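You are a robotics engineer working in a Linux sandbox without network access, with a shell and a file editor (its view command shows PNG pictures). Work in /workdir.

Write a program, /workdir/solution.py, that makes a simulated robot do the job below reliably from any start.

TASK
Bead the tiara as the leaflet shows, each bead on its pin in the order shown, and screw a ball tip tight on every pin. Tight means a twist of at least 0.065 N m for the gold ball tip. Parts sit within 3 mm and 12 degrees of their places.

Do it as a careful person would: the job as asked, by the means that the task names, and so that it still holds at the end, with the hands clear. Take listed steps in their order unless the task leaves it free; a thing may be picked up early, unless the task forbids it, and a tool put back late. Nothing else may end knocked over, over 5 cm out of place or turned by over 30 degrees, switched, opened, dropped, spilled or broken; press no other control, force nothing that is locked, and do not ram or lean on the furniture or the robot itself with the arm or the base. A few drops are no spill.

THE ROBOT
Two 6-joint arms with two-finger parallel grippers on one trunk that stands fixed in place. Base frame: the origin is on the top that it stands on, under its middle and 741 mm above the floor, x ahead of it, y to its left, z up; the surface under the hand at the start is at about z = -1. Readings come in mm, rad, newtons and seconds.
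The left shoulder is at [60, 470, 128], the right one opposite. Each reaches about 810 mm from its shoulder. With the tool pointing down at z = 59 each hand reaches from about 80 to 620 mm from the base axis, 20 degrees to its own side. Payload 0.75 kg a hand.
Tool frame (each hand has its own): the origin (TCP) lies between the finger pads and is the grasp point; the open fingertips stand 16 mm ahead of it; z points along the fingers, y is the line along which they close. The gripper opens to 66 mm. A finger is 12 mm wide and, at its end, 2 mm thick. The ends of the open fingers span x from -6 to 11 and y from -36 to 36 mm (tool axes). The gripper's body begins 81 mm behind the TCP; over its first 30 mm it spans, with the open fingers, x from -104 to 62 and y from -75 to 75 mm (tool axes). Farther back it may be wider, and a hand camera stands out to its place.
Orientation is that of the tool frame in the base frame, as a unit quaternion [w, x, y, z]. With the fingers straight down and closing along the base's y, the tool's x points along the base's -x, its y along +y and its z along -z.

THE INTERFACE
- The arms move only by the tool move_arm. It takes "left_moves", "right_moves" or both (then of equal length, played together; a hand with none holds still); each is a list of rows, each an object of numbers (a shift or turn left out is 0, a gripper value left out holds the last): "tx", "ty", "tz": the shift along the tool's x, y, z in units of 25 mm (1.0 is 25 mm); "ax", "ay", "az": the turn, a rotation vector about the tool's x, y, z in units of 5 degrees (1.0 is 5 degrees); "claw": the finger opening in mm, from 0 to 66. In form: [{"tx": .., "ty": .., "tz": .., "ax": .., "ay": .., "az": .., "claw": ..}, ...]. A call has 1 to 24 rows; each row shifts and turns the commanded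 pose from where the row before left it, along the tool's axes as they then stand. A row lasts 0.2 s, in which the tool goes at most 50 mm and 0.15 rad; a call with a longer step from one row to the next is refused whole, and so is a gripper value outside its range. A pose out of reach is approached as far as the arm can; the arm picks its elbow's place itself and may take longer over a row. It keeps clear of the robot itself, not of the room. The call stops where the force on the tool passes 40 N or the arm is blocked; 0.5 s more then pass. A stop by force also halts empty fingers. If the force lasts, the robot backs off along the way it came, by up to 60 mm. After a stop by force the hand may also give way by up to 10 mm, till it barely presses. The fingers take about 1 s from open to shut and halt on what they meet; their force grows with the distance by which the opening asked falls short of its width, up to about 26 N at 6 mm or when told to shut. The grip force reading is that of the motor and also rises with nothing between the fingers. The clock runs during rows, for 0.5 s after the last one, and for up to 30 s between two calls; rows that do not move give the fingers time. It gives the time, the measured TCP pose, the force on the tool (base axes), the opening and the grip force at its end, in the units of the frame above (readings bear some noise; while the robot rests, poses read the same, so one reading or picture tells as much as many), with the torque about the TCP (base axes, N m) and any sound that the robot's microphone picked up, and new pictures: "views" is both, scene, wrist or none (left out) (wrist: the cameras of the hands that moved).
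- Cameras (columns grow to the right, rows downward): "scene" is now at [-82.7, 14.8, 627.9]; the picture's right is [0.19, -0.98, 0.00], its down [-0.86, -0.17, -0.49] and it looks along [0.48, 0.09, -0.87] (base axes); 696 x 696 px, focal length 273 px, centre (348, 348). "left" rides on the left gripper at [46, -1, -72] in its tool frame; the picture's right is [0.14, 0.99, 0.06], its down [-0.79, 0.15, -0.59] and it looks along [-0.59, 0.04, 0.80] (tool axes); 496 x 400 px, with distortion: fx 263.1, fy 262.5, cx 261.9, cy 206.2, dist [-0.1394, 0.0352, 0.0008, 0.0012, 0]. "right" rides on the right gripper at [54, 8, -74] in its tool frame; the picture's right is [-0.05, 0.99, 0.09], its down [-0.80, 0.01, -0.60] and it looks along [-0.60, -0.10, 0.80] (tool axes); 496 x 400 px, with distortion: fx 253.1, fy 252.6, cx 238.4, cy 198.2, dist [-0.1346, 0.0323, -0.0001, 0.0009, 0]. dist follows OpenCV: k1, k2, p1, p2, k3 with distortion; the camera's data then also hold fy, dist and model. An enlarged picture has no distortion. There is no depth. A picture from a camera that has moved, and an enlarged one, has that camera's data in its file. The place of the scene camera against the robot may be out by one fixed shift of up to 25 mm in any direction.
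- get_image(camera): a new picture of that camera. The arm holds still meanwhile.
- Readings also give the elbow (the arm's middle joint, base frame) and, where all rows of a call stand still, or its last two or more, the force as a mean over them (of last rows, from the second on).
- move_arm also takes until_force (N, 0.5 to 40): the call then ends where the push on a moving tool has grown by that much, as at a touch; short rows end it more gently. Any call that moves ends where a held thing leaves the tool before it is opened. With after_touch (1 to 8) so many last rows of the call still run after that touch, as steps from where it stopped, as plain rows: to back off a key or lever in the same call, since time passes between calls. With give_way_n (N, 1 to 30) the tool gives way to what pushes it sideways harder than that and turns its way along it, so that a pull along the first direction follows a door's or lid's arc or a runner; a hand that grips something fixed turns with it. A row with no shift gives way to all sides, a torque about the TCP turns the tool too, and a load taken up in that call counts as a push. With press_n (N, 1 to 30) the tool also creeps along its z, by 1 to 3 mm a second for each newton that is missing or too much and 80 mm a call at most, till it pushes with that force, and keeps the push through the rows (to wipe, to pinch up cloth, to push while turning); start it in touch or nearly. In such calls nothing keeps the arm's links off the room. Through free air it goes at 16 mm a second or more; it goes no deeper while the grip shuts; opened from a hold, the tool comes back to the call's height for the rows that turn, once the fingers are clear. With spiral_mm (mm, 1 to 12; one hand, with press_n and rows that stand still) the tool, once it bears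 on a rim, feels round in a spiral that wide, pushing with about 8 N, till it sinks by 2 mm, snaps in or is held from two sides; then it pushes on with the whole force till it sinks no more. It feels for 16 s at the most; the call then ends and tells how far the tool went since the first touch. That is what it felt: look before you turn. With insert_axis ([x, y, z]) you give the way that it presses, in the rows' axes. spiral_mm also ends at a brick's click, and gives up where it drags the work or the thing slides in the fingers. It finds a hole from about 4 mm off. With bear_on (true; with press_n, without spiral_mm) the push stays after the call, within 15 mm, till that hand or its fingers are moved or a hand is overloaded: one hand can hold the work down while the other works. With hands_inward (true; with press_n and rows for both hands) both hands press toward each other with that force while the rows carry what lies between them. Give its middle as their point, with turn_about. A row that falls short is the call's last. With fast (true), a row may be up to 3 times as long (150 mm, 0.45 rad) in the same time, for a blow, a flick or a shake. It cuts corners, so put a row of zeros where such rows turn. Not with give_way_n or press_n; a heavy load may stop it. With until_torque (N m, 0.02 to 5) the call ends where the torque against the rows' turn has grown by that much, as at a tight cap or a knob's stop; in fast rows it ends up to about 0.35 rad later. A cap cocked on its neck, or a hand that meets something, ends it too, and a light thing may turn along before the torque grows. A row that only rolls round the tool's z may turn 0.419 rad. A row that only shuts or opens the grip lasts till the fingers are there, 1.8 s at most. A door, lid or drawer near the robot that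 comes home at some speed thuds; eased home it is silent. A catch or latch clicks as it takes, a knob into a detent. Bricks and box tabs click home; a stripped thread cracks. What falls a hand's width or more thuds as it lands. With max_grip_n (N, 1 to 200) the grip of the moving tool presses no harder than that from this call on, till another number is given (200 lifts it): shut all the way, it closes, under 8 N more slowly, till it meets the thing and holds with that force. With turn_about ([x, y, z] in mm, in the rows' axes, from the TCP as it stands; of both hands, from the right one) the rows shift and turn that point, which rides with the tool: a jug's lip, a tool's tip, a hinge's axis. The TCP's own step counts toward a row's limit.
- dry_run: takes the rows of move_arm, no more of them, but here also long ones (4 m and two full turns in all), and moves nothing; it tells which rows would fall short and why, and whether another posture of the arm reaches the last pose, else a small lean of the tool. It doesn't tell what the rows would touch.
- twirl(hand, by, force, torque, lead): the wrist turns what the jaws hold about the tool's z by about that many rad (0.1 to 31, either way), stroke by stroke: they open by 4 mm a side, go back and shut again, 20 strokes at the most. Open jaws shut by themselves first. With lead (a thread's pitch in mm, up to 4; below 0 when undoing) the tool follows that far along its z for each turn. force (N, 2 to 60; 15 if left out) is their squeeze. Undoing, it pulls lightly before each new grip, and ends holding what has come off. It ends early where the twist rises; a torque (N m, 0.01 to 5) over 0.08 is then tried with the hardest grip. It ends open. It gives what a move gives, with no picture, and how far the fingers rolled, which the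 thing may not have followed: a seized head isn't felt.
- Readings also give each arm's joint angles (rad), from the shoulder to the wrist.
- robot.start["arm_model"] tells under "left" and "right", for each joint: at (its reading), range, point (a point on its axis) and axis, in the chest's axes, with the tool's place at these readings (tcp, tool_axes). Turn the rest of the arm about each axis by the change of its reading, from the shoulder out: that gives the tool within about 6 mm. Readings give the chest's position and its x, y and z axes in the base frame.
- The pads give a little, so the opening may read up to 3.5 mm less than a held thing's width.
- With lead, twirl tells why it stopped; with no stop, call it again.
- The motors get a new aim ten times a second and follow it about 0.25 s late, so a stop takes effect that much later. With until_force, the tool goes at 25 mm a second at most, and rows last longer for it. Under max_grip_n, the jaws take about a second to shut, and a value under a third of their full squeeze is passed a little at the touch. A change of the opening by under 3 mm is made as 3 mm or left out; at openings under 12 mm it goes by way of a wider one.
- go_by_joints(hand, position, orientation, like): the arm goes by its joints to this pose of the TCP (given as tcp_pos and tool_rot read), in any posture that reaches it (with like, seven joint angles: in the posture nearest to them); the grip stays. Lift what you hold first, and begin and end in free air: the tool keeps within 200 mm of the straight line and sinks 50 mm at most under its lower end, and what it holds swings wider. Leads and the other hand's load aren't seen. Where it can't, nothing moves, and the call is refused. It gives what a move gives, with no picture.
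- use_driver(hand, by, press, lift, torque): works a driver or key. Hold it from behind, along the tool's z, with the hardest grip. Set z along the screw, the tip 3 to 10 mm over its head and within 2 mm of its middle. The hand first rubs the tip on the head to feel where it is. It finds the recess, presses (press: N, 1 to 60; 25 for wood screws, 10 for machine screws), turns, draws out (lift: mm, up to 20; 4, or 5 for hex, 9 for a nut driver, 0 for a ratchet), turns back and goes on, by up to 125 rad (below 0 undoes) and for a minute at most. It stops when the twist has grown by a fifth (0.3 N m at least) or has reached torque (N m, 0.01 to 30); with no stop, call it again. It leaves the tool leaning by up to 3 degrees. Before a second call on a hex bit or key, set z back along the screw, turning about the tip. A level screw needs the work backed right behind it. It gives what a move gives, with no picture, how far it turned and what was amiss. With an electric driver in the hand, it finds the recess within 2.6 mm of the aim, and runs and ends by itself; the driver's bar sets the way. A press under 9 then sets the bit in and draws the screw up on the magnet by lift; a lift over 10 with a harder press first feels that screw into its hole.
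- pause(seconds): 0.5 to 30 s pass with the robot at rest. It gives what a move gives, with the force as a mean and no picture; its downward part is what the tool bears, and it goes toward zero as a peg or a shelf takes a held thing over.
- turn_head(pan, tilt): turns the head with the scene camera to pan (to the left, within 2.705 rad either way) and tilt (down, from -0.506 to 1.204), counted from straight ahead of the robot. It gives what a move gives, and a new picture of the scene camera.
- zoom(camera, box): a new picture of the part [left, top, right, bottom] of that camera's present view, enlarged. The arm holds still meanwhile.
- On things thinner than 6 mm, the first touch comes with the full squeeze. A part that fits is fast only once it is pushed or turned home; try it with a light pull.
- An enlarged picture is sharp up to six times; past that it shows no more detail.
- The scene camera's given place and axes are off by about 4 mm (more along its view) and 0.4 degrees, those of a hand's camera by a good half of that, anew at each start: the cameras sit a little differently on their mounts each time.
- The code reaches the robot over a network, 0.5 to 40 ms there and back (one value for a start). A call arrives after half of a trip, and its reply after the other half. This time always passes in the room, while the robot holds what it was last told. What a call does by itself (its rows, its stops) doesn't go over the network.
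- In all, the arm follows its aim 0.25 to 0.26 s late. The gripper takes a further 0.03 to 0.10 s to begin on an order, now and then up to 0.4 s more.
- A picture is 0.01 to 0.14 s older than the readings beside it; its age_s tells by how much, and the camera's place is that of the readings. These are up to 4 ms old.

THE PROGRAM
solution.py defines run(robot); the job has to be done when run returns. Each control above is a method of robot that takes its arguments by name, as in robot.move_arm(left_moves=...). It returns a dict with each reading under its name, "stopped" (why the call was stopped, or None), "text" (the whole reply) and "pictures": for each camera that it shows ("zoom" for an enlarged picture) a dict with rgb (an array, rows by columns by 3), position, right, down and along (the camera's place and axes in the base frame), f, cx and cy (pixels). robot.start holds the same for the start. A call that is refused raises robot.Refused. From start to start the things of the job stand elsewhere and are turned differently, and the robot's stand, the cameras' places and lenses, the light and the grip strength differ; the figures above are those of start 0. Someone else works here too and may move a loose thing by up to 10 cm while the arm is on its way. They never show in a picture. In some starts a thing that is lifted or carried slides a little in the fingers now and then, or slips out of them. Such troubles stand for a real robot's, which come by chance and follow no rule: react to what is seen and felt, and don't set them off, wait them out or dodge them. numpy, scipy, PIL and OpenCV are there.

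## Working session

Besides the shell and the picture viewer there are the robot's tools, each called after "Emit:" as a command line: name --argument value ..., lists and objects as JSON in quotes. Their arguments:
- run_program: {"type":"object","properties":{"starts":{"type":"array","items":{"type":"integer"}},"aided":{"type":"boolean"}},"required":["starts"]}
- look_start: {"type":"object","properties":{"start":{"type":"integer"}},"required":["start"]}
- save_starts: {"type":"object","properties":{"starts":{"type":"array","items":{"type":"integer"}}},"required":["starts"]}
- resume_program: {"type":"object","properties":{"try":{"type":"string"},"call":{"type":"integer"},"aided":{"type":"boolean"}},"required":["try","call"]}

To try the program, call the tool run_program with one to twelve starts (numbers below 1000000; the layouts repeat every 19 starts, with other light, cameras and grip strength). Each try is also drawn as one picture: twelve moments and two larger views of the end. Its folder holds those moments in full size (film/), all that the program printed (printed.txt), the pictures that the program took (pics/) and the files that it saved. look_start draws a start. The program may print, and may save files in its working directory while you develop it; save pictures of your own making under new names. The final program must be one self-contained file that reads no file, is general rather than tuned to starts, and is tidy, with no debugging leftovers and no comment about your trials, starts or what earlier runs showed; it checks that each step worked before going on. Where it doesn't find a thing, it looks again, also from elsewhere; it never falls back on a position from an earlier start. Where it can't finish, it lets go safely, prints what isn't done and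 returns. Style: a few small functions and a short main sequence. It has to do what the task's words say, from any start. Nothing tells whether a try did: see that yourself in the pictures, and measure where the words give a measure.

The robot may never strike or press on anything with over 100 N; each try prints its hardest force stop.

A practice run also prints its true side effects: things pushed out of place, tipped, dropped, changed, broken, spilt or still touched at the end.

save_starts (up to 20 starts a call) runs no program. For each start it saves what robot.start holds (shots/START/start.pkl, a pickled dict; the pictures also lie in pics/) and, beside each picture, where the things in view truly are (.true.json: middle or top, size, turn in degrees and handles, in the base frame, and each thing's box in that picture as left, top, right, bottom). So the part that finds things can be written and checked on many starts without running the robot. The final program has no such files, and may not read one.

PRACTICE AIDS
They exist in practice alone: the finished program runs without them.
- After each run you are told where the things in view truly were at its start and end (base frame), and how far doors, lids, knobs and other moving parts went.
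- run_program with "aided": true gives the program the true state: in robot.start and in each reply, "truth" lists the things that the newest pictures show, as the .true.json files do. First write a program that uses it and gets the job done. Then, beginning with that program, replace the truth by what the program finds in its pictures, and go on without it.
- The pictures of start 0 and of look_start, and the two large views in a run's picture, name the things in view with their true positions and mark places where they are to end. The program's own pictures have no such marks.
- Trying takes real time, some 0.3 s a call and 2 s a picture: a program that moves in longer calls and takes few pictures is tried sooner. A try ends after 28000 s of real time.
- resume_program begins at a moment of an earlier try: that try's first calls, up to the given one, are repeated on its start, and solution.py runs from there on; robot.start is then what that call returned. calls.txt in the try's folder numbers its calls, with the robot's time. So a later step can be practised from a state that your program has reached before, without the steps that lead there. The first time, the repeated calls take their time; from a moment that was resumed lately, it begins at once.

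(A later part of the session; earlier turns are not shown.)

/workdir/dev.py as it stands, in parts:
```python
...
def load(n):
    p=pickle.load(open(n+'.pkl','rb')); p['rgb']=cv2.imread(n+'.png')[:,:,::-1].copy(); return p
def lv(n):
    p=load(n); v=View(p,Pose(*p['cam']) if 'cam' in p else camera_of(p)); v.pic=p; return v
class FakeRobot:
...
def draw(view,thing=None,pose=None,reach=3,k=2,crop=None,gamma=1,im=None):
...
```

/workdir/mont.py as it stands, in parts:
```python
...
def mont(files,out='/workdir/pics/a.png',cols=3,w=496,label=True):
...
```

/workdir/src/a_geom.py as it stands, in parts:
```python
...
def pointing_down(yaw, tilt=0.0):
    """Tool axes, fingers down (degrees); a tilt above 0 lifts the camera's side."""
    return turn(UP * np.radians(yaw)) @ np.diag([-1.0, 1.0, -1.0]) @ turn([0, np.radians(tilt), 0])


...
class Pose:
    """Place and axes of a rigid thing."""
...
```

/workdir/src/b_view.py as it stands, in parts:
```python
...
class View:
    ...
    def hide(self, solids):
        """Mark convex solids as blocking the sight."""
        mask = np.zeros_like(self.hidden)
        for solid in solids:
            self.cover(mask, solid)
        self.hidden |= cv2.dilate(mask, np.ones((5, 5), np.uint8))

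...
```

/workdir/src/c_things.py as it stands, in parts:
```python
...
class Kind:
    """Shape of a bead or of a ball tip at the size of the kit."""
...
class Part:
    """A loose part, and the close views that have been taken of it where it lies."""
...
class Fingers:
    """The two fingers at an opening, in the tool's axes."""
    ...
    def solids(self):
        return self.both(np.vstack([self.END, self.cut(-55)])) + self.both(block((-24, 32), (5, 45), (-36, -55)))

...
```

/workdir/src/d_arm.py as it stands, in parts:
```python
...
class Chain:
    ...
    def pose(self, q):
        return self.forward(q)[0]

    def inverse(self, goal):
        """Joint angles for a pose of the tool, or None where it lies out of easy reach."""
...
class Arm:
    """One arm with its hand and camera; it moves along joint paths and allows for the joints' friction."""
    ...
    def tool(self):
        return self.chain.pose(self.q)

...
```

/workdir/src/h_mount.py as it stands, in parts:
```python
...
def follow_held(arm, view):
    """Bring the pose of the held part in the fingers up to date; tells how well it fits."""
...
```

```bash
cd /workdir && cat src/g_pick.py src/h_mount.py dbg.py x1.py x2.py x4.py dev.py mont.py data.py
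```

```text
# ---------------------------------------------------------------- picking up and setting down

HOVER = 22


def pinch(kind, tilt):
    """Where the middle of a part is to sit in the tool's axes."""
    upright = max(16.5 - kind.height / 2, 9.5) + 0.8
    return np.array([3.3 if kind.is_bead or tilt else 0.5, 0, upright if abs(tilt) <= 20 else 12])


def span(kind):
    """The opening with which the fingers come and go."""
    return 2 * kind.radius + 9


def watch(cell, arm, part):
    """Take a close view of a loose part and learn from it."""
    view = arm.look(part.pose.p, 30)
    seen = [(length(other.pose.p - part.pose.p), pixel) for _, pixel, other in cell.parts_in(view, part.pose.p, arm.grey, [part.kind])]
    off, pixel = min(seen, key=lambda item: item[0], default=(np.inf, None))
    if off > 25:
        raise Setback(f"the {part.kind.name} is not where it was seen")
    return part.learn(view, pixel)


def inspect(cell, part):
    """Look at a part from two sides."""
    part.rays, part.votes, rays = [], 0.0, []
    arm = min(cell.arms, key=lambda arm: length(arm.chain.shoulder - part.pose.p) - 60 * (abs(arm.q - arm.park).max() > 0.05))
    ways = [(cost + abs(tilt + 15) / 15, pose) for tilt in (-30, -15, 0, 38)
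            for cost, pose in cell.bench.stances(arm, Pose(part.pose.p), tilt, np.array([3.3, 0, 65]), 45, rise=0)]
    if not ways:
        raise Setback(f"the {part.kind.name} lies out of reach")
    for _ in range(2):
        ray = lambda pose: unit(part.pose.p - pose(arm.eye.p))
        _, pose = min(ways, key=lambda way: way[0] + sum(15 * max(0.8 - angle(ray(way[1]), other), 0) for other in rays))
        cell.go(arm, pose, 45)
        watch(cell, arm, part)
        rays.append(ray(pose))


def holds(cell, arm, part, tilt):
    """Ways to take a part so that its axis has the given tilt against the tool."""
    sites = [part.pose] + [Pose(part.pose.p, standing(-part.pose.axis))] * part.kind.is_bead
    ways = [way for site in sites for way in cell.bench.stances(arm, site, tilt, pinch(part.kind, tilt), span(part.kind), part)]
    return sorted(ways, key=lambda way: way[0])


def take(cell, arm, part, pose):
    """Pick a part up with the tool at about the given pose."""
    planned, kind = part.pose, part.kind
    cell.go(arm, pose.moved(UP * HOVER), span(kind))
    watch(cell, arm, part)
    if angle(part.pose.axis, planned.axis) > 0.25 or length(part.pose.p - planned.p) > 4:
        raise Setback(f"the {kind.name} does not lie as it seemed to")
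    arm.glide(pose.moved(part.pose.p - planned.p), touching=True)
    arm.grip(0, max_grip_n=GRIP)
    inside = arm.tool.inverse() * part.pose
    axis = inside.axis * [1, 0, 1] * (-1 if kind.is_bead and inside.axis[2] > 0 else 1)
    arm.held = Part(kind, inside.p * [1, 0, 1])
    arm.held.pose.R = pointing_down(0, np.degrees(np.arctan2(axis[0], -axis[2]))).T
    cell.bench.loose.remove(part)
    arm.rise(HOVER)
    check_hold(arm)


def check_hold(arm):
    kind = arm.held.kind
    if arm.opening < 2 * kind.radius - 5:
        arm.held = None
        raise Setback(f"the {kind.name} is not in the fingers")


GRIP = 15


# ---------------------------------------------------------------- threading and screwing

SCREW_GRIP = np.array([1.0, 0, 8.5])


def follow_tiara(cell, view):
    """Bring the tiara's pose up to date by a close view; tells how well it fits."""
    tiara, scale = cell.tiara, view.px_per_mm(cell.tiara.pose.p + UP * 30)
    now = Pose([*tiara.pose.p[:2], cell.bench.board.p[2]], turn(UP * rotvec(tiara.pose.R)[2]))
    pose, share = best(view.fit(tiara, start, scale * np.array([2, 1.5, 1, 0.7, 0.6]), [3, 3, 0.4, 0.002, 0.002, 0.03])
                       for start in (now, view.align(tiara, now, 8)))
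    if share > 0.4:
        tiara.pose = pose
    return share


def follow_held(arm, view):
    """Bring the pose of the held part in the fingers up to date; tells how well it fits."""
    kind, tool = arm.held.kind, arm.tool
    now, sway = tool * arm.held.pose, 0.1 if kind.is_bead else 0.03
    reaches = view.px_per_mm(now.p) * np.array([1.5, 1, 0.7, 0.5, 0.4])
    pose, share = best(view.fit(kind, start, reaches, [1, 0.7, 1.5, sway / 3, sway, 0.001])
                       for start in (now, view.align(kind, now, 5, np.array([tool.axis, tool.R[:, 1] * 0.2]))))
    if share > 0.4:
        arm.held.pose = tool.inverse() * pose
    view.hide([(tool * arm.held.pose)(kind.solid * 1.05)])
    return share


def holding_at(arm, point):
    """The tool pose nearest the present one that has the held part upright at a point."""
    tool, held = arm.tool, arm.held.pose
    R = turn(np.cross(tool.R @ held.axis, UP)) @ tool.R
    return Pose(point - R @ held.p, R)


def sweep(cell, arm, pin, kind):
    """The longest clear screwing stroke round a pin: the hand's axes at its start, and its angle."""
    ways = cell.bench.stances(arm, Pose(cell.tiara.seat(pin, len(pin.stack), kind)), 0, SCREW_GRIP + UP * -1, span(kind), pin)
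    ways = sorted(((arm.chain.inverse(pose)[5], cost, pose) for cost, pose in ways), key=lambda way: -way[0])
    strokes = [(min(first[0] - last[0], 2.6) - 0.05 * max(cost for _, cost, _ in ways[i:j + 1]) - 0.01 * (j - i), first[2].R, first[0] - last[0])
               for i, first in enumerate(ways) for j, last in enumerate(ways) if j > i and first[0] - last[0] < (j - i + 0.5) * np.radians(15)]
    return max(strokes, key=lambda stroke: stroke[0], default=(0, None, 0.0))[1:]


# ---- development only
import pickle, time, os
np.set_printoptions(precision=2, suppress=True, linewidth=170)
_N = [0]
def _save(view, tag, **k):
    n = f"v{_N[0]:03d}_{tag}"; _N[0] += 1; view.name = n
    pic = dict(view.pic); cv2.imwrite(n + ".png", pic.pop("rgb")[:, :, ::-1])
    pic.update(k, cam=(view.camera.p, view.camera.R), hidden=np.packbits(view.hidden > 0)); pickle.dump(pic, open(n + ".pkl", "wb"))
_vi = View.__init__
def _vinit(self, picture, camera): _vi(self, picture, camera); self.pic = picture
View.__init__ = _vinit
_look = Arm.look
def _lk(self, point, radius):
    v = _look(self, point, radius)
    _save(v, self.side[0], q=self.q, side=self.side, opening=self.opening, tool=(self.tool.p, self.tool.R), eye=(self.eye.p, self.eye.R), point=point, grey=self.grey,
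          held=self.held and (self.held.kind.name, self.held.pose.p, self.held.pose.R), tiara=(CELL.tiara.pose.p, CELL.tiara.pose.R, CELL.tiara.size, [[k.name for k in p.stack] for p in CELL.tiara.pins]))
    return v
Arm.look = _lk
_ci = Cell.__init__
def _cinit(self, robot):
    global CELL
    CELL = self; _ci(self, robot)
Cell.__init__ = _cinit
_ov = Cell.overlook
def _over(self, point, radius):
    v = _ov(self, point, radius); _save(v, "s", point=point); return v
Cell.overlook = _over
def state(c):
    return dict(tiara=(c.tiara.pose.p.tolist(), rotvec(c.tiara.pose.R).tolist(), float(c.tiara.size)), leaflet=(c.bench.leaflet.pose.p.tolist(), rotvec(c.bench.leaflet.pose.R).tolist()),
                arms=[((a.nominal.at - a.chain.at).tolist(), a.eye.p.tolist(), rotvec(a.eye.R).tolist(), a.grey.tolist()) for a in c.arms])
def restore(c, s):
    P = lambda p, r: Pose(p, turn(r))
    c.tiara.pose, c.tiara.size, c.bench.leaflet.pose = P(*s["tiara"][:2]), s["tiara"][2], P(*s["leaflet"])
    c.bench.board = c.tiara.pose
    for a, (o, p, r, g) in zip(c.arms, s["arms"]): a.chain, a.eye, a.grey = Chain(c.robot.start, a.side, np.array(o)), P(p, r), np.array(g)
def resumed(robot, startfile, statefile):
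    now = robot.start; s = pickle.load(open(startfile, 'rb')); s.update({k: v for k, v in now.items() if k != 'pictures'}); robot.start = s
    c = Cell(robot); restore(c, pickle.load(open(statefile, 'rb'))); c.kinds = {name: Kind(name, c.tiara.size) for name in KINDS}
    return c
def show(arm,tag):
    r=arm.reply; s=arm.side; print(tag,'tool',arm.tool.p,'roll',round(arm.q[5],2),'open',arm.opening,'grip',r[s+'_grip_force'],'F',r[s+'_contact_force'],'T',r[s+'_torque'],'t',r['time'])
def extra(r): return ' | '.join(l for l in r['text'].split('\n') if not l.startswith(('left_','right_','chest','head','time')))
_solve = Cell.solve
def _sv(self, sightings, near):
    a,q,seen=sightings[-1]; t=a.chain.pose(q)*a.eye*Pose(seen.p*self.tiara.size,seen.R); e0=t.p-self.tiara.pose.p
    _solve(self, sightings, near)
    t=a.chain.pose(q)*a.eye*Pose(seen.p*self.tiara.size,seen.R)
    print(a.side[0], 'pre',e0,'post',t.p-self.tiara.pose.p, np.degrees(rotvec(t.R@self.tiara.pose.R.T)), self.tiara.pose.p, round(self.tiara.size,3), np.degrees(a.nominal.at-a.chain.at))
    pickle.dump([(a.side,q,s.p,s.R) for a,q,s in sightings],open('sight.pkl','wb'))
Cell.solve=_sv
def run(robot):
    pickle.dump(robot.start,open('start.pkl','wb'))
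    c=Cell(robot)
    for a in c.arms: a.follow([a.park])
    c.find_kit(); print(c.tiara.pose.p,c.bench.leaflet.pose.p)
    c.calibrate(); c.park(c.arms); print(_N); pickle.dump(state(c),open('state.pkl','wb'))
    try: print(os.listdir('/workdir')[:3])
    except Exception as e: print(e)
    robot.turn_head(pan=2.5,tilt=-.5)
def show(arm,tag):
    r=arm.reply; s=arm.side; print(tag,'tool',arm.tool.p,'open',arm.opening,'grip',r[s+'_grip_force'],'F',r[s+'_contact_force'],'T',r[s+'_torque'],'t',r['time'])
def run(robot):
    c=Cell(robot)
    for a in c.arms: a.follow([a.park],opening=66)
    v=c.find_kit(); restore(c,pickle.load(open('/workdir/pics/state2.pkl','rb'))); c.true_head(v); c.survey()
    print(c.bench.leaflet.pose.p)
    for p in c.bench.loose: print(p.kind.name,p.pose.p)
    for name,near,pin in(('red bead',[247,85,19],1),('ball tip',[298,171,18],0)):
        part=min((p for p in c.bench.loose if p.kind.name==name),key=lambda p:length(p.pose.p-near)); pin=c.tiara.pins[pin]
        inspect(c,part); print(part.pose.p,part.pose.axis,[p for _,p in part.rays])
        arm=c.arms[0]; t0=time.time(); w=holds(c,arm,part,0); print(len(w),w[0][0],time.time()-t0)
        take(c,arm,part,w[0][1]); print(part.pose.p,[p for _,p in part.rays]); show(arm,'taken'); print(arm.held.pose.p,arm.held.pose.axis)
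        arm.look(arm.tool(arm.held.pose.p),20)
        k=part.kind; T=c.tiara; top=T.pose(T.point(pin)); seat=T.pose(T.seat(pin,k,0))
        w=c.bench.stances(arm,Pose(seat),0,arm.held.pose.p,span(k),pin); pose=w[0][1]
        at=lambda h: pose.moved(top+UP*(k.height/2+h)-seat)
        c.go(arm,at(16)); arm.look(top,45); show(arm,'hover')
        arm.settle(at(3)); print(arm.tool.p-at(3).p); arm.look(top,25)
        for h in ((-5,-12,-21) if k.is_bead else (-2,-5,-8,-11)):
            arm.glide(at(h),touching=True); print(h,arm.tool.p-at(h).p); show(arm,'down')
        arm.look(top,25)
        if k.is_bead:
            arm.grip(span(k)); arm.held=None; pin.stack.append(k); arm.rise(45); arm.look(top,45)
    pickle.dump(state(c),open('state.pkl','wb'))
    robot.turn_head(pan=2.5,tilt=-.5)
def tr(robot,names=('gold ball tip','tiara band'),near=(228,54)):
    r=robot.zoom(camera='left',box=[150,100,400,300]); return tt(r)
def tt(r,near=(228,54)): return [(t['centre'],t['yaw']) for t in r['truth'] if t['name']=='tiara band' or ('tip' in t['name'] and length(np.subtract(t['centre'][:2],near))<20)]
def run(robot):
    c=resumed(robot,'/workdir/runs/016_start2/start.pkl','/workdir/pics/state2.pkl'); arm=c.arms[0]; T=c.tiara; pin=T.pins[0]; K=c.kinds['ball tip']
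    z=robot.zoom; last={}
    def zz(**k): last['r']=z(**k); return last['r']
    robot.zoom=zz
    T.pins[1].stack.append(c.kinds['red bead']); arm.held=Part(K,[-.7,0,9.3]); arm.held.pose.R=pointing_down(0).T
    sag,fr=arm.slack(arm.q); arm.lag=sag+fr*[0,1,0,0,0,0]
    R,arc=sweep(c,arm,pin,K); print('arc',arc)
    c.go(arm,Pose(T.end(pin)+UP*(K.height/2+16)-R@arm.held.pose.p,R)); show(arm,'hover')
    v=arm.look(T.end(pin)+UP*6,45); e0=T.end(pin); print(follow_held(arm,v),arm.held.pose.p,arm.held.pose.axis,follow_tiara(c,v),T.end(pin)-e0)
    for h in (8,3,-1,-6):
        g=holding_at(arm,T.end(pin)+UP*(K.height/2+h)); arm.glide(g,touching=h<0); print(h,arm.tool.p-g.p,arm.reply['left_contact_force'])
    v=arm.look(T.end(pin)+UP*3,45); print(follow_held(arm,v),arm.held.pose.p,follow_tiara(c,v),arm.tool(arm.held.pose.p)-T.seat(pin,0,K),tt(last['r']))
    def rd(tag): r=arm.reply; print(tag,arm.tool.p,'roll',round(arm.q[5],2),'w',arm.opening,'F',r['left_contact_force'],'T',r['left_torque'][2],extra(r).split('left joints allow')[0])
    about=arm.held.pose.p; total=0; arm.held=None
    for i in range(9):
        q0=arm.q[5]; st=arm.roll(arc,about,until_torque=.08); total+=q0-arm.q[5]; rd(f' turn {np.degrees(total):.0f} {st}')
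        if st or i>5: print('   ',[robot.pause(seconds=.5)['left_torque'][2] for _ in range(5)]); 
        if st: arm.lag*=0
        arm.grip(span(K)); 
        seat=T.seat(pin,0,K)-UP*min(total/2/np.pi*.5,1.3); g=Pose(seat-R@SCREW_GRIP,R); arm.follow([arm.chain.inverse(g)]); e=arm.tool.p-g.p
        v=arm.look(seat,20); p,sh=v.fit(K,Pose(seat),v.px_per_mm(seat)*np.array([2,1.5,1,.7,.5,.4]),[3,3,.1,.01,.01,.01]); print(i,'miss',e,'tip',p.p-seat,round(sh,2),'in tool',arm.tool.inverse()(p.p),tt(last['r']))
        T.pose=T.pose.moved((p.p-seat)*[1,1,0]); about=arm.tool.inverse()(p.p)
        arm.play([{'claw':0.}],max_grip_n=200); rd(' shut')
    arm.grip(25); arm.look(seat,20)
    robot.turn_head(pan=2.5,tilt=-.5)
import glob,os,sys,pickle,time
for f in sorted(glob.glob('/workdir/src/*.py')): exec(compile(open(f).read(),f,'exec'))
np.set_printoptions(precision=2, suppress=True, linewidth=160)
from mont import mont
def load(n):
    p=pickle.load(open(n+'.pkl','rb')); p['rgb']=cv2.imread(n+'.png')[:,:,::-1].copy(); return p
def lv(n):
    p=load(n); v=View(p,Pose(*p['cam']) if 'cam' in p else camera_of(p)); v.pic=p; return v
class FakeRobot:
    def __init__(s,path): s.start=pickle.load(open(path,'rb'))
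def draw(view,thing=None,pose=None,reach=3,k=2,crop=None,gamma=1,im=None):
    if im is None:
        im=cv2.resize(np.clip(np.exp(view.log)-15,0,255)[:,:,::-1],None,fx=k,fy=k,interpolation=cv2.INTER_CUBIC)
        im=(255*(np.clip(im,0,255)/255.)**gamma).astype(np.uint8).copy()
    if thing is None: return im
    pts,nrm=thing.outline(view,pose); u=view.project(pts)
    if len(u):
        m,s=view.edges(u,nrm,reach,thing.tint)
        for p,a,b in zip(u,m,s): cv2.circle(im,tuple(int(round(x*16)) for x in (p+.5)*k-.5),16,(0,255,0) if abs(a)<1 and b>.05 else (255,0,255),-1,cv2.LINE_AA,4)
    if crop is not None and len(u):
        c=((u.max(0)+u.min(0))/2*k); h=(u.max(0)-u.min(0)).max()*k*crop/2
        im=cv2.getRectSubPix(im,(int(2*h),int(2*h)),(float(c[0]),float(c[1])))
    return im
import cv2,numpy as np,sys,glob,os
def mont(files,out='/workdir/pics/a.png',cols=3,w=496,label=True):
    ims=[]
    for f in files:
        im=cv2.imread(f) if isinstance(f,str) else f
        im=cv2.resize(im,(w,int(im.shape[0]*w/im.shape[1])),interpolation=cv2.INTER_AREA)
        if label and isinstance(f,str): cv2.putText(im,os.path.basename(f)[:-4],(3,14),0,.45,(0,255,255),1)
        ims.append(im)
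    rows=[]
    for i in range(0,len(ims),cols):
        r=ims[i:i+cols]; h=max(x.shape[0] for x in r); o=np.zeros((h,w*min(cols,len(ims)),3),np.uint8)
        for j,x in enumerate(r): o[:x.shape[0],j*w:j*w+w]=x
        rows.append(o)
    cv2.imwrite(out,np.vstack(rows))
if __name__=='__main__':
    mont(sys.argv[3:],cols=int(sys.argv[1]),w=int(sys.argv[2]))
from dev import *
import re
DIRS={int(d.split('start')[1])-19:d for d in glob.glob('/workdir/runs/01[345]_start*')}
def truth(n):
    T=pickle.load(open(DIRS[n]+'/T.pkl','rb'))+pickle.load(open(f'/workdir/shots/{n}/start.pkl','rb')).get('truth',[])
    for f in glob.glob(f'/workdir/shots/{n}/pics/*.true.json'):
        import json; j=json.load(open(f)); T+=j if isinstance(j,list) else j.get('things',[])
    out=[]
    for t in T:
        if not any(o['name']==t['name'] and np.linalg.norm(np.subtract(o['centre'],t['centre']))<4 for o in out): out.append(t)
    return out
def find_tiara(v,T):
    found=[]
    for rise in(-45,0,45):
        P=v.align(T,Pose([290,15,5+rise]),170)
        found+=[v.fit(T,v.align(T,P.moved(0,UP*a),12),[4,4,3,2,2],[20,20,20,.005,.005,.05]) for a in(-.1,0,.1)]
    return max(found,key=lambda f:f[1])
SIZE={}
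def setup(n):
    """views with the camera corrected by the truth"""
    f=f'/workdir/pics/setup{n}.pkl'; T=Tiara(); tr=truth(n)
    if not os.path.exists(f):
        v=lv(DIRS[n]+'/mid'); tt=[t for t in tr if 'band' in t['name']]
        T.size=tt[0]['size'][0]/141 if tt else {5:1.03,7:.955,13:.98,18:.95}[n]
        P,sh=find_tiara(v,T); shift=np.zeros(3)
        if tt: shift=np.array(tt[0]['centre'],float)+P.R[:,0]*15*T.size-UP*46*T.size-P.p
        else: shift=UP*({5:7,7:1,13:3,18:3}[n]-P.p[2])
        pickle.dump((T.size,P.p+shift,P.R,shift,sh),open(f,'wb'))
    T.size,p,R,shift,sh=pickle.load(open(f,'rb')); T.pose=Pose(p,R)
    V={k:lv(DIRS[n]+'/'+k) for k in['mid']+[f'tile{i}' for i in range(6)]}
    for v in V.values(): v.camera=v.camera.moved(shift)
    return T,V,tr,shift,sh
```

```bash
cd /workdir && cat truths.txt | head -80; cat runs/021_start2/printed.txt | head -80; ls runs
```

```text
--- 0 16
   gold ball tip [304.0, -175.0, 18.0] [14.0, 14.0, 16.0] -179.0 0 [10.0, 26.0] 
   gold ball tip [417.0, -26.0, 18.0] [14.0, 14.0, 16.0] -106.0 0 [10.0, 26.0] 
   gold ball tip [432.0, 249.0, 18.0] [14.0, 14.0, 16.0] -116.0 0 [10.0, 26.0] 
   gold ball tip [463.0, -128.0, 18.0] [14.0, 14.0, 16.0] 53.0 0 [10.0, 26.0] 
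   gold ball tip [466.0, -72.0, 18.0] [14.0, 14.0, 16.0] 76.0 0 [10.0, 26.0] 
   large purple bead [419.0, -142.0, 20.0] [22.0, 22.0, 19.0] -102.0 0 [10.0, 29.0] 
   long blue bead [182.0, 106.0, 6.0] [14.0, 14.0, 19.0] -7.0 90 [-1.0, 13.0] 
   long blue bead [207.0, -105.0, 5.0] [14.0, 14.0, 19.0] -49.0 90 [-4.0, 15.0] 
   long blue bead [401.0, 284.0, 17.0] [14.0, 14.0, 19.0] -77.0 90 [10.0, 24.0] 
   red bead [230.0, 42.0, 18.0] [18.0, 18.0, 16.0] -126.0 0 [10.0, 26.0] 
   red bead [259.0, -202.0, 18.0] [18.0, 18.0, 16.0] -107.0 0 [10.0, 26.0] 
   red bead [298.0, -212.0, 18.0] [18.0, 18.0, 16.0] -147.0 0 [10.0, 26.0] 
   tiara band [342.0, 43.0, 56.0] [142.0, 115.0, 93.0] -84.0 0 [10.0, 103.0] 
   white bead [57.0, 62.0, 6.0] [15.0, 15.0, 13.0] 97.0 0 [-1.0, 12.0] 
   white bead [205.0, 304.0, 17.0] [15.0, 15.0, 13.0] -139.0 0 [10.0, 23.0] 
   white bead [327.0, 133.0, 17.0] [15.0, 15.0, 13.0] -171.0 0 [10.0, 23.0] 
--- 1 16
   gold ball tip [148.0, 207.0, -2.0] [13.0, 13.0, 15.0] 13.0 0 [-9.0, 6.0] 
   gold ball tip [190.0, -215.0, -3.0] [13.0, 13.0, 15.0] -40.0 83 [-12.0, 7.0] 
   gold ball tip [426.0, 33.0, -2.0] [13.0, 13.0, 15.0] 114.0 106 [-13.0, 9.0] 
   large purple bead [165.0, -76.0, 0.0] [21.0, 21.0, 18.0] 35.0 0 [-9.0, 9.0] 
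   long blue bead [191.0, 216.0, 8.0] [13.0, 13.0, 18.0] -5.0 90 [1.0, 15.0] 
   long blue bead [220.0, -70.0, 8.0] [13.0, 13.0, 18.0] -90.0 90 [1.0, 15.0] 
   long blue bead [336.0, 237.0, 8.0] [13.0, 13.0, 18.0] 61.0 90 [1.0, 15.0] 
   red bead [174.0, 24.0, -1.0] [17.0, 17.0, 15.0] 167.0 0 [-9.0, 6.0] 
   red bead [339.0, -224.0, -1.0] [17.0, 17.0, 15.0] 33.0 0 [-9.0, 6.0] 
   red bead [373.0, -147.0, 9.0] [17.0, 17.0, 15.0] 104.0 0 [1.0, 17.0] 
   tiara band [300.0, 101.0, 45.0] [134.0, 108.0, 88.0] -84.0 0 [1.0, 89.0] 
   tiara bead board [292.0, 100.0, 2.0] [538.0, 230.0, 23.0] -84.0 0 [-9.0, 14.0] 
   white bead [201.0, 278.0, 8.0] [15.0, 15.0, 12.0] 62.0 0 [1.0, 14.0] 
   white bead [264.0, 381.0, -3.0] [15.0, 15.0, 12.0] -177.0 0 [-9.0, 3.0] 
   white bead [361.0, 179.0, 8.0] [15.0, 15.0, 12.0] 135.0 0 [1.0, 14.0] 
   yellow bead [302.0, -126.0, 8.0] [15.0, 15.0, 12.0] -84.0 0 [1.0, 14.0] 
--- 2 16
   gold ball tip [89.0, 23.0, 7.0] [14.0, 14.0, 15.0] -13.0 0 [-1.0, 15.0] 
   gold ball tip [185.0, -111.0, 18.0] [14.0, 14.0, 15.0] 33.0 0 [11.0, 26.0] 
   gold ball tip [195.0, 254.0, 18.0] [14.0, 14.0, 15.0] -68.0 0 [11.0, 26.0] 
   gold ball tip [298.0, 171.0, 18.0] [14.0, 14.0, 15.0] 84.0 0 [11.0, 26.0] 
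   gold ball tip [341.0, -107.0, 6.0] [14.0, 14.0, 15.0] 97.0 83 [-4.0, 16.0] 
   large purple bead [62.0, -97.0, 9.0] [22.0, 22.0, 19.0] -174.0 0 [-1.0, 19.0] 
   long blue bead [147.0, -4.0, 18.0] [14.0, 14.0, 19.0] -27.0 90 [11.0, 25.0] 
   long blue bead [218.0, -156.0, 18.0] [14.0, 14.0, 19.0] 1.0 90 [11.0, 25.0] 
   long blue bead [353.0, 148.0, 18.0] [14.0, 14.0, 19.0] 43.0 90 [11.0, 25.0] 
   red bead [72.0, -165.0, 8.0] [18.0, 18.0, 16.0] 4.0 0 [-1.0, 16.0] 
   red bead [159.0, -296.0, 8.0] [18.0, 18.0, 16.0] 158.0 0 [-1.0, 16.0] 
   red bead [247.0, 85.0, 19.0] [18.0, 18.0, 16.0] 115.0 0 [11.0, 27.0] 
   tiara band [230.0, -10.0, 57.0] [141.0, 114.0, 92.0] -96.0 0 [11.0, 103.0] 
   white bead [27.0, 117.0, 6.0] [15.0, 15.0, 13.0] -127.0 0 [-1.0, 13.0] 
   white bead [266.0, 314.0, 6.0] [15.0, 15.0, 13.0] 136.0 0 [-1.0, 13.0] 
   white bead [349.0, 230.0, 17.0] [15.0, 15.0, 13.0] 153.0 0 [11.0, 24.0] 
--- 3 16
   gold ball tip [73.0, -269.0, 8.0] [15.0, 15.0, 16.0] -80.0 0 [0.0, 16.0] 
   gold ball tip [102.0, -221.0, 19.0] [15.0, 15.0, 16.0] 138.0 0 [11.0, 27.0] 
   gold ball tip [189.0, 82.0, 19.0] [15.0, 15.0, 16.0] 53.0 0 [11.0, 27.0] 
   gold ball tip [246.0, 202.0, 19.0] [15.0, 15.0, 16.0] 164.0 0 [11.0, 27.0] 
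   gold ball tip [338.0, 203.0, 19.0] [15.0, 15.0, 16.0] 50.0 0 [11.0, 27.0] 
   large purple bead [109.0, -334.0, 10.0] [23.0, 23.0, 20.0] 14.0 111 [-7.0, 28.0] 
   long blue bead [78.0, 129.0, 7.0] [15.0, 15.0, 20.0] -127.0 90 [0.0, 14.0] 
   long blue bead [128.0, -164.0, 18.0] [15.0, 15.0, 20.0] 131.0 90 [11.0, 26.0] 
   long blue bead [199.0, 257.0, 18.0] [15.0, 15.0, 20.0] 11.0 90 [11.0, 26.0] 
   red bead [69.0, -159.0, 8.0] [19.0, 19.0, 17.0] -1.0 0 [0.0, 16.0] 
   red bead [260.0, 246.0, 20.0] [19.0, 19.0, 17.0] 150.0 0 [11.0, 28.0] 
   red bead [291.0, 238.0, 20.0] [19.0, 19.0, 17.0] -155.0 0 [11.0, 28.0] 
   tiara band [247.0, -22.0, 59.0] [147.0, 119.0, 96.0] -93.0 0 [11.0, 107.0] 
   white bead [242.0, -245.0, 18.0] [16.0, 16.0, 14.0] -111.0 0 [11.0, 25.0] 
   white bead [317.0, -268.0, 18.0] [16.0, 16.0, 14.0] 68.0 0 [11.0, 25.0] 
   white bead [345.0, -127.0, 18.0] [16.0, 16.0, 14.0] 99.0 0 [11.0, 25.0] 
--- 4 16
   gold ball tip [207.0, -190.0, 12.0] [14.0, 14.0, 16.0] -37.0 0 [4.0, 20.0] 
   gold ball tip [210.0, 237.0, 1.0] [14.0, 14.0, 16.0] -29.0 0 [-7.0, 9.0] 
   gold ball tip [231.0, 41.0, 12.0] [14.0, 14.0, 16.0] 116.0 0 [4.0, 20.0] 
   gold ball tip [245.0, 0.0, 12.0] [14.0, 14.0, 16.0] -106.0 0 [4.0, 20.0] 
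   gold ball tip [328.0, 179.0, 12.0] [14.0, 14.0, 16.0] -158.0 0 [4.0, 20.0] 
   large purple bead [434.0, 167.0, 14.0] [22.0, 22.0, 20.0] 123.0 0 [4.0, 24.0] 
   long blue bead [197.0, 36.0, 0.0] [14.0, 14.0, 20.0] 106.0 90 [-7.0, 7.0] 
   long blue bead [292.0, -246.0, 12.0] [14.0, 14.0, 20.0] -171.0 90 [4.0, 19.0] 
   long blue bead [330.0, -131.0, 12.0] [14.0, 14.0, 20.0] -7.0 90 [4.0, 19.0] 
   red bead [313.0, 135.0, 13.0] [18.0, 18.0, 16.0] 75.0 0 [4.0, 21.0] 
   red bead [372.0, 282.0, 13.0] [18.0, 18.0, 16.0] -157.0 0 [4.0, 21.0] 
arc 2.613781931935722
hover tool [224.44  55.37  85.72] roll 0.72 open 12.9 grip 15.2 F [2.7, -4.4, -1.4] T [0.11, 0.05, 0.02] t 78.8
0.7719313965449155 [-0.59  0.11 12.79] [-0. -0. -1.] 0.5302659853980788 [ 1.05 -0.17 -0.  ]
8 [ 0.62 -1.68  0.44] [0.6, -0.8, 1.5]
3 [ 0.29 -1.29  0.7 ] [0.4, -0.7, 1.5]
-1 [-0.09 -0.71  1.75] [0.5, -1.0, 2.3]
-6 [ 0.05 -0.45  3.74] [-0.9, 1.4, 9.5]
0.5868430520762747 [-0.38  0.16 13.06] 0.5696167168659306 [0.23 0.4  0.28] [([227.0, 54.0, 58.0], 37.0), ([230.0, -11.0, 57.0], -96.0)]
 turn 150 None [224.22  56.18  69.62] roll -1.89 w 12.8 F [-0.9, 2.8, 7.5] T 0.01 
0 miss [2.6  0.41 3.67] tip [0.06 0.23 0.  ] 0.65 in tool [ 3.18 -1.53 12.14] [([227.0, 54.0, 58.0], -112.0), ([230.0, -11.0, 57.0], -96.0)]
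 shut [228.56  55.42  69.83] roll 0.73 w 13.0 F [-0.6, 3.6, -0.5] T -0.03 
 turn 298 None [222.95  55.9   69.24] roll -1.86 w 13.0 F [-1.4, 6.1, 8.4] T 0.06 
1 miss [-3.79  1.79 -4.15] tip [ 2.13  0.43 -0.  ] 0.68 in tool [-4.86  1.8   4.29] [([229.0, 54.0, 58.0], 100.0), ([230.0, -10.0, 57.0], -98.0)]
 shut [223.09  58.24  61.84] roll 0.73 w 11.9 F [0.7, -0.9, 0.4] T 0.0 
 turn 448 None [230.28  58.96  64.22] roll -1.9 w 11.7 F [-0.7, 0.6, -2.6] T 0.01 
2 miss [ 2.23 -0.99  0.05] tip [0.32 0.69 0.  ] 0.69 in tool [3.53 0.49 8.54] [([230.0, 55.0, 58.0], -36.0), ([230.0, -9.0, 57.0], -98.0)]
 shut [230.64  54.61  66.02] roll 0.72 w 13.0 F [-0.8, 3.2, -0.4] T -0.05 
 turn 597 None [222.44  55.53  65.43] roll -1.87 w 13.0 F [-3.1, 7.8, 6.2] T 0.09 
3 miss [-0.91  1.78  2.08] tip [ 0.47 -1.13  0.  ] 0.64 in tool [-1.65 -1.74 10.6 ] [([230.0, 53.0, 57.0], 173.0), ([230.0, -11.0, 57.0], -98.0)]
 shut [227.    58.32  67.63] roll 0.71 w 12.7 F [1.9, -5.7, 0.1] T -0.05 
 turn 745 None [228.79  56.48  71.53] roll -1.89 w 12.7 F [-2.3, 3.8, -1.9] T 0.01 
4 miss [ 3.85 -3.74 -5.02] tip [0.19 0.26 0.  ] 0.71 in tool [6.19 1.6  3.45] [([231.0, 54.0, 57.0], 23.0), ([231.0, -11.0, 57.0], -98.0)]
 shut [233.29  51.84  60.04] roll 0.72 w 12.5 F [-0.3, 1.7, 1.9] T -0.02 
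 turn 888 stopped in row 12 (left hand): the torque grew by the amount asked; the commanded pose is now the measured one [218.28  55.52  59.65] roll -1.76 w 12.0 F [0.2, -0.3, 3.8] T -0.02 
    [-0.01, 0.0, -0.01, 0.01, -0.01]
5 miss [-1.19 -0.26  0.1 ] tip [-1.05  0.51 -0.  ] 0.67 in tool [1.24 0.78 8.6 ] [([230.0, 54.0, 57.0], -111.0), ([231.0, -10.0, 57.0], -98.0)]
 shut [227.93  55.48  66.12] roll 0.72 w 12.9 F [-0.9, 3.6, -0.2] T 0.03 
 turn 944 stopped in row 5 (left hand): the torque grew by the amount asked; the commanded pose is now the measured one [227.09  54.82  66.21] roll -0.27 w 12.7 F [-0.1, -0.6, 0.8] T -0.07 
    [-0.04, -0.02, -0.05, -0.07, -0.03]
6 miss [ 0.55  0.2  -0.22] tip [ 0.21 -0.13  0.  ] 0.65 in tool [ 1.16 -0.48  8.27] [([230.0, 54.0, 56.0], -152.0), ([230.0, -10.0, 57.0], -98.0)]
 shut [228.36  56.32  64.57] roll 0.72 w 12.8 F [1.9, -3.2, 3.4] T 0.0 
 turn 955 stopped in row 3 (left hand): the torque grew by the amount asked; the commanded pose is now the measured one [227.39  56.01  64.27] roll 0.53 w 12.4 F [0.0, -1.4, -0.5] T -0.01 
    [-0.02, 0.02, 0.01, -0.01, 0.02]
7 miss [-0.69 -0.53  0.33] tip [ 0.06 -0.05  0.  ] 0.66 in tool [0.58 0.83 8.83] [([230.0, 54.0, 56.0], -152.0), ([231.0, -10.0, 57.0], -98.0)]
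 shut [227.86  55.51  65.32] roll 0.71 w 12.8 F [-0.4, 1.7, 0.1] T -0.05 
 turn 966 stopped in row 3 (left hand): the torque grew by the amount asked; the commanded pose is now the measured one [227.64  55.13  65.3 ] roll 0.52 w 12.7 F [0.0, -1.5, 0.6] T -0.04 
    [-0.07, -0.06, -0.05, -0.06, -0.06]
8 miss [0.99 0.64 0.37] tip [-0.64 -0.39  0.  ] 0.65 in tool [ 1.92 -1.74  8.86] [([229.0, 54.0, 56.0], -151.0), ([231.0, -11.0, 57.0], -97.0)]
 shut [229.23  56.38  65.43] roll 0.73 w 12.8 F [0.1, 0.5, 0.1] T 0.02 
002_start13
003_start0
004_start0
004_start1
005_start2
006_start13
006_start18
007_start13
008_start1
009_start1
009_start3
009_start7
010_start8
011_start2
012_start2
013_start19
013_start20
013_start21
013_start22
014_start23
014_start24
014_start25
014_start26
014_start27
014_start28
014_start29
014_start30
015_start31
015_start32
015_start33
015_start34
015_start35
015_start36
015_start37
016_start2
017_start2
018_start2
019_start2
020_start2
021_start2
```

```bash
cd /workdir && cat runs/017_start2/printed.txt | tail -42; ls runs/017_start2 | head -80; cat runs/017_start2/calls.txt | sed -n 30,60p | cut -c1-200; python3 -c "
from dev import *
print(pickle.load(open('pics/state2.pkl','rb')))
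r=FakeRobot('runs/016_start2/start.pkl'); a=Arm(r,'left'); c=a.chain
print(c.tool.inverse()(c.points), c.axes@c.tool.R, c.limits)
"
```

```text
ball tip [193.1  258.18  17.55]
white bead [264.91 319.92   6.65]
blue bead [ 215.59 -154.72   17.55]
blue bead [145.27  -0.56  17.55]
ball tip [296.52 174.25  17.55]
white bead [ 23.93 120.08   6.65]
purple bead [ 58.28 -94.    10.01]
green bead [168.27 237.74  19.56]
ball tip [ 329.27 -101.94   17.55]
ball tip [85.44 26.02  5.99]
yellow bead [185.07 -41.98  18.2 ]
yellow bead [194.7   35.87  18.2 ]
yellow bead [215.27 -70.68  18.2 ]
yellow bead [229.36  57.18  18.2 ]
[244.74  87.76  19.41] [0. 0. 1.] [array([244.67,  88.17,  19.9 ]), array([246.3 ,  87.68,  22.03])]
15 3.62509161175544 0.03306174278259277
[244.57  87.79  19.37] [array([244.67,  88.17,  19.9 ]), array([246.3 ,  87.68,  22.03]), array([244.14,  87.03,  21.38])]
taken tool [243.55  89.92  51.13] open 17.3 grip 13.1 F [0.5, -1.4, -2.8] T [-0.14, -0.01, -0.03] t 32.6
[ 1.84 -0.   10.65] [ 0.  0. -1.]
hover tool [190.6   34.19 103.2 ] open 17.3 grip 12.8 F [-0.8, 2.0, 1.1] T [0.04, -0.02, 0.02] t 39.6
[-1.14  0.06  0.72]
-5 [ 1.14 -0.91  2.79]
down tool [190.98  31.72  79.9 ] open 17.3 grip 12.5 F [-0.4, -0.2, 3.6] T [0.12, 0.14, -0.04] t 45.4
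-12 [ 0.17 -0.67 -0.59]
down tool [190.01  31.97  69.53] open 17.3 grip 12.7 F [0.1, 0.9, 0.5] T [-0.01, 0.02, -0.04] t 46.5
-21 [-0.03 -0.74  1.35]
down tool [189.81  31.9   62.47] open 17.3 grip 12.7 F [-0.7, 2.1, 1.7] T [0.14, 0.03, -0.03] t 47.7
[295.41 173.61  18.9 ] [0. 0. 1.] [array([296.91, 172.39,  16.28]), array([295.77, 174.83,  16.64])]
21 2.324967344716016 0.04616999626159668
[295.46 173.67  18.93] [array([296.91, 172.39,  16.28]), array([295.77, 174.83,  16.64]), array([296.01, 173.88,  18.02])]
taken tool [294.89 174.78  51.  ] open 12.8 grip 15.2 F [0.3, -0.4, -3.3] T [-0.08, -0.06, 0.0] t 67.7
[-0.71 -0.    9.34] [-0.  0. -1.]
hover tool [226.4   56.63  88.23] open 12.8 grip 14.4 F [-1.5, 2.6, 0.4] T [-0.01, 0.01, 0.01] t 74.1
[ 1.46 -1.44  3.68]
-2 [ 0.15  0.92 -0.55]
down tool [225.13  57.48  67.44] open 12.8 grip 14.8 F [0.5, 0.9, 8.1] T [0.15, 0.02, -0.02] t 80.0
-5 [0.87 0.2  2.42]
down tool [225.85  56.77  67.42] open 12.8 grip 14.6 F [-1.6, 4.5, 7.6] T [0.16, 0.1, -0.02] t 81.1
-8 [ 0.92 -0.23  2.63]
down tool [225.9   56.34  64.63] open 12.5 grip 13.8 F [0.0, 3.0, 8.4] T [0.14, -0.01, -0.01] t 82.2
-11 [ 0.84 -0.05  4.66]
down tool [225.82  56.51  63.66] open 12.4 grip 13.5 F [-1.3, 4.9, 8.7] T [0.17, 0.04, -0.01] t 83.4
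calls.txt
film
film.png
pics
printed.txt
solution.py
state.pkl
v000_s.pkl
v000_s.png
v001_s.pkl
v001_s.png
v002_s.pkl
v002_s.png
v003_s.pkl
v003_s.png
v004_s.pkl
v004_s.png
v005_s.pkl
v005_s.png
v006_s.pkl
v006_s.png
v007_l.pkl
v007_l.png
v008_l.pkl
v008_l.png
v009_l.pkl
v009_l.png
v010_l.pkl
v010_l.png
v011_l.pkl
v011_l.png
v012_l.pkl
v012_l.png
v013_l.pkl
v013_l.png
v014_l.pkl
v014_l.png
v015_l.pkl
v015_l.png
v016_l.pkl
v016_l.png
v017_l.pkl
v017_l.png
v018_l.pkl
v018_l.png
v019_l.pkl
v019_l.png
v020_l.pkl
v020_l.png
v021_l.pkl
v021_l.png
30 45.4 s move_arm
31 46.5 s move_arm
32 47.7 s move_arm
33 47.7 s zoom
34 49.2 s move_arm
35 51.5 s move_arm
36 51.5 s zoom
37 55.1 s move_arm
38 55.1 s zoom
39 59.2 s move_arm
40 59.3 s zoom
41 62.9 s move_arm
42 62.9 s zoom
43 64.6 s move_arm
44 66.1 s move_arm
45 67.7 s move_arm
46 67.7 s zoom
47 73.2 s move_arm
48 74.1 s move_arm
49 74.2 s zoom
50 75.5 s move_arm
51 76.6 s move_arm
52 77.7 s move_arm
53 78.8 s move_arm
54 78.9 s zoom
55 80.0 s move_arm
56 81.1 s move_arm
57 82.2 s move_arm
58 83.4 s move_arm
59 83.4 s zoom
60 86.1 s turn_head
{'tiara': ([243.5235118365947, -9.190496829921004, 10.51430193540206], [0.0, 0.0, -0.0969372007426199], 1.0049182703122834), 'leaflet': ([412.9196270104027, -71.42158770610571, -3.979422506661763], [0.0014153600454606383, -0.00147530968399255, -0.12427904274152084]), 'arms': [([0.014582206670973763, -0.0033112907426547933, 0.0036275310230156066, -0.05064948380917412, 0.01148335683497037, -0.0604687415601608], [48.31721589408154, -0.920861535617209, -75.73765175632244], [-0.4335761290875487, -0.4848314716510222, 1.497432374611965], [0.009106636047363281, -0.04801511764526367]), ([0.016331143033414652, 0.007454729462545051, 0.0028218439244955817, -0.007327351617353593, -0.03179474164427498, 0.11774502834377809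], [46.78888650892386, 6.026738892885488, -70.61836062511891], [-0.5534345252025565, -0.5120039486785352, 1.4996772558227098], [0.028448104858398438, -0.06268453598022461])]}
[[ 228.93  449.9   154.28]
 [ 229.35  450.64  106.28]
 [ 129.16  253.75 -105.27]
 [  42.98   84.56 -168.24]
 [  -0.      0.01 -199.73]
 [   0.01   -0.02  -95.02]] [[-0.01 -0.02  1.  ]
 [-0.89  0.45 -0.  ]
 [-0.89  0.45 -0.  ]
 [ 0.43  0.85  0.31]
 [-0.89  0.45  0.  ]
 [-0.   -0.   -1.  ]] [[-3.05  3.05]
 [-1.82  1.22]
 [ 0.03  3.11]
 [-3.05  3.05]
 [-1.83  2.2 ]
 [-3.05  3.05]]
```

```bash
cd /workdir && cat > t10.py <<'E'
from dev import *
K=Kind('ball tip',1.005); ims=[]
class A: pass
for n in ['runs/017_start2/v018_l','runs/017_start2/v019_l','runs/017_start2/v020_l','runs/017_start2/v021_l']+sorted(f[:-4] for f in glob.glob('runs/021_start2/v00[01]_l.png')):
    v=lv(n); p=v.pic; a=A(); a.tool=Pose(*p['tool']); a.held=Part(K,[-.71,0,9.34]); a.held.pose.R=pointing_down(0).T
    v.hide(a.tool(s) for s in Fingers(p['opening']).solids())
    h=v.hidden.copy(); sh=follow_held(a,v); v.hidden=h; print(n,p['opening'],round(sh,2),a.held.pose.p,a.tool.p)
    ims.append(draw(v,K,a.tool*a.held.pose,crop=2.5))
mont(ims,cols=3,w=400)
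E
python3 t10.py
```

```text
runs/017_start2/v018_l 12.8 0.85 [-1.18  0.03  9.33] [294.89 174.78  51.  ]
runs/017_start2/v019_l 12.8 0.54 [-0.84 -0.07  9.37] [226.4   56.63  88.23]
runs/017_start2/v020_l 12.8 0.67 [-1.   -0.02  9.33] [226.44  55.13  76.68]
runs/017_start2/v021_l 12.4 0.55 [-0.92 -0.02  4.98] [225.82  56.51  63.66]
runs/021_start2/v000_l 12.9 0.78 [-0.61  0.15 12.83] [224.44  55.37  85.72]
runs/021_start2/v001_l 12.9 0.54 [-0.6  -0.08 13.48] [224.82  55.97  71.19]
```

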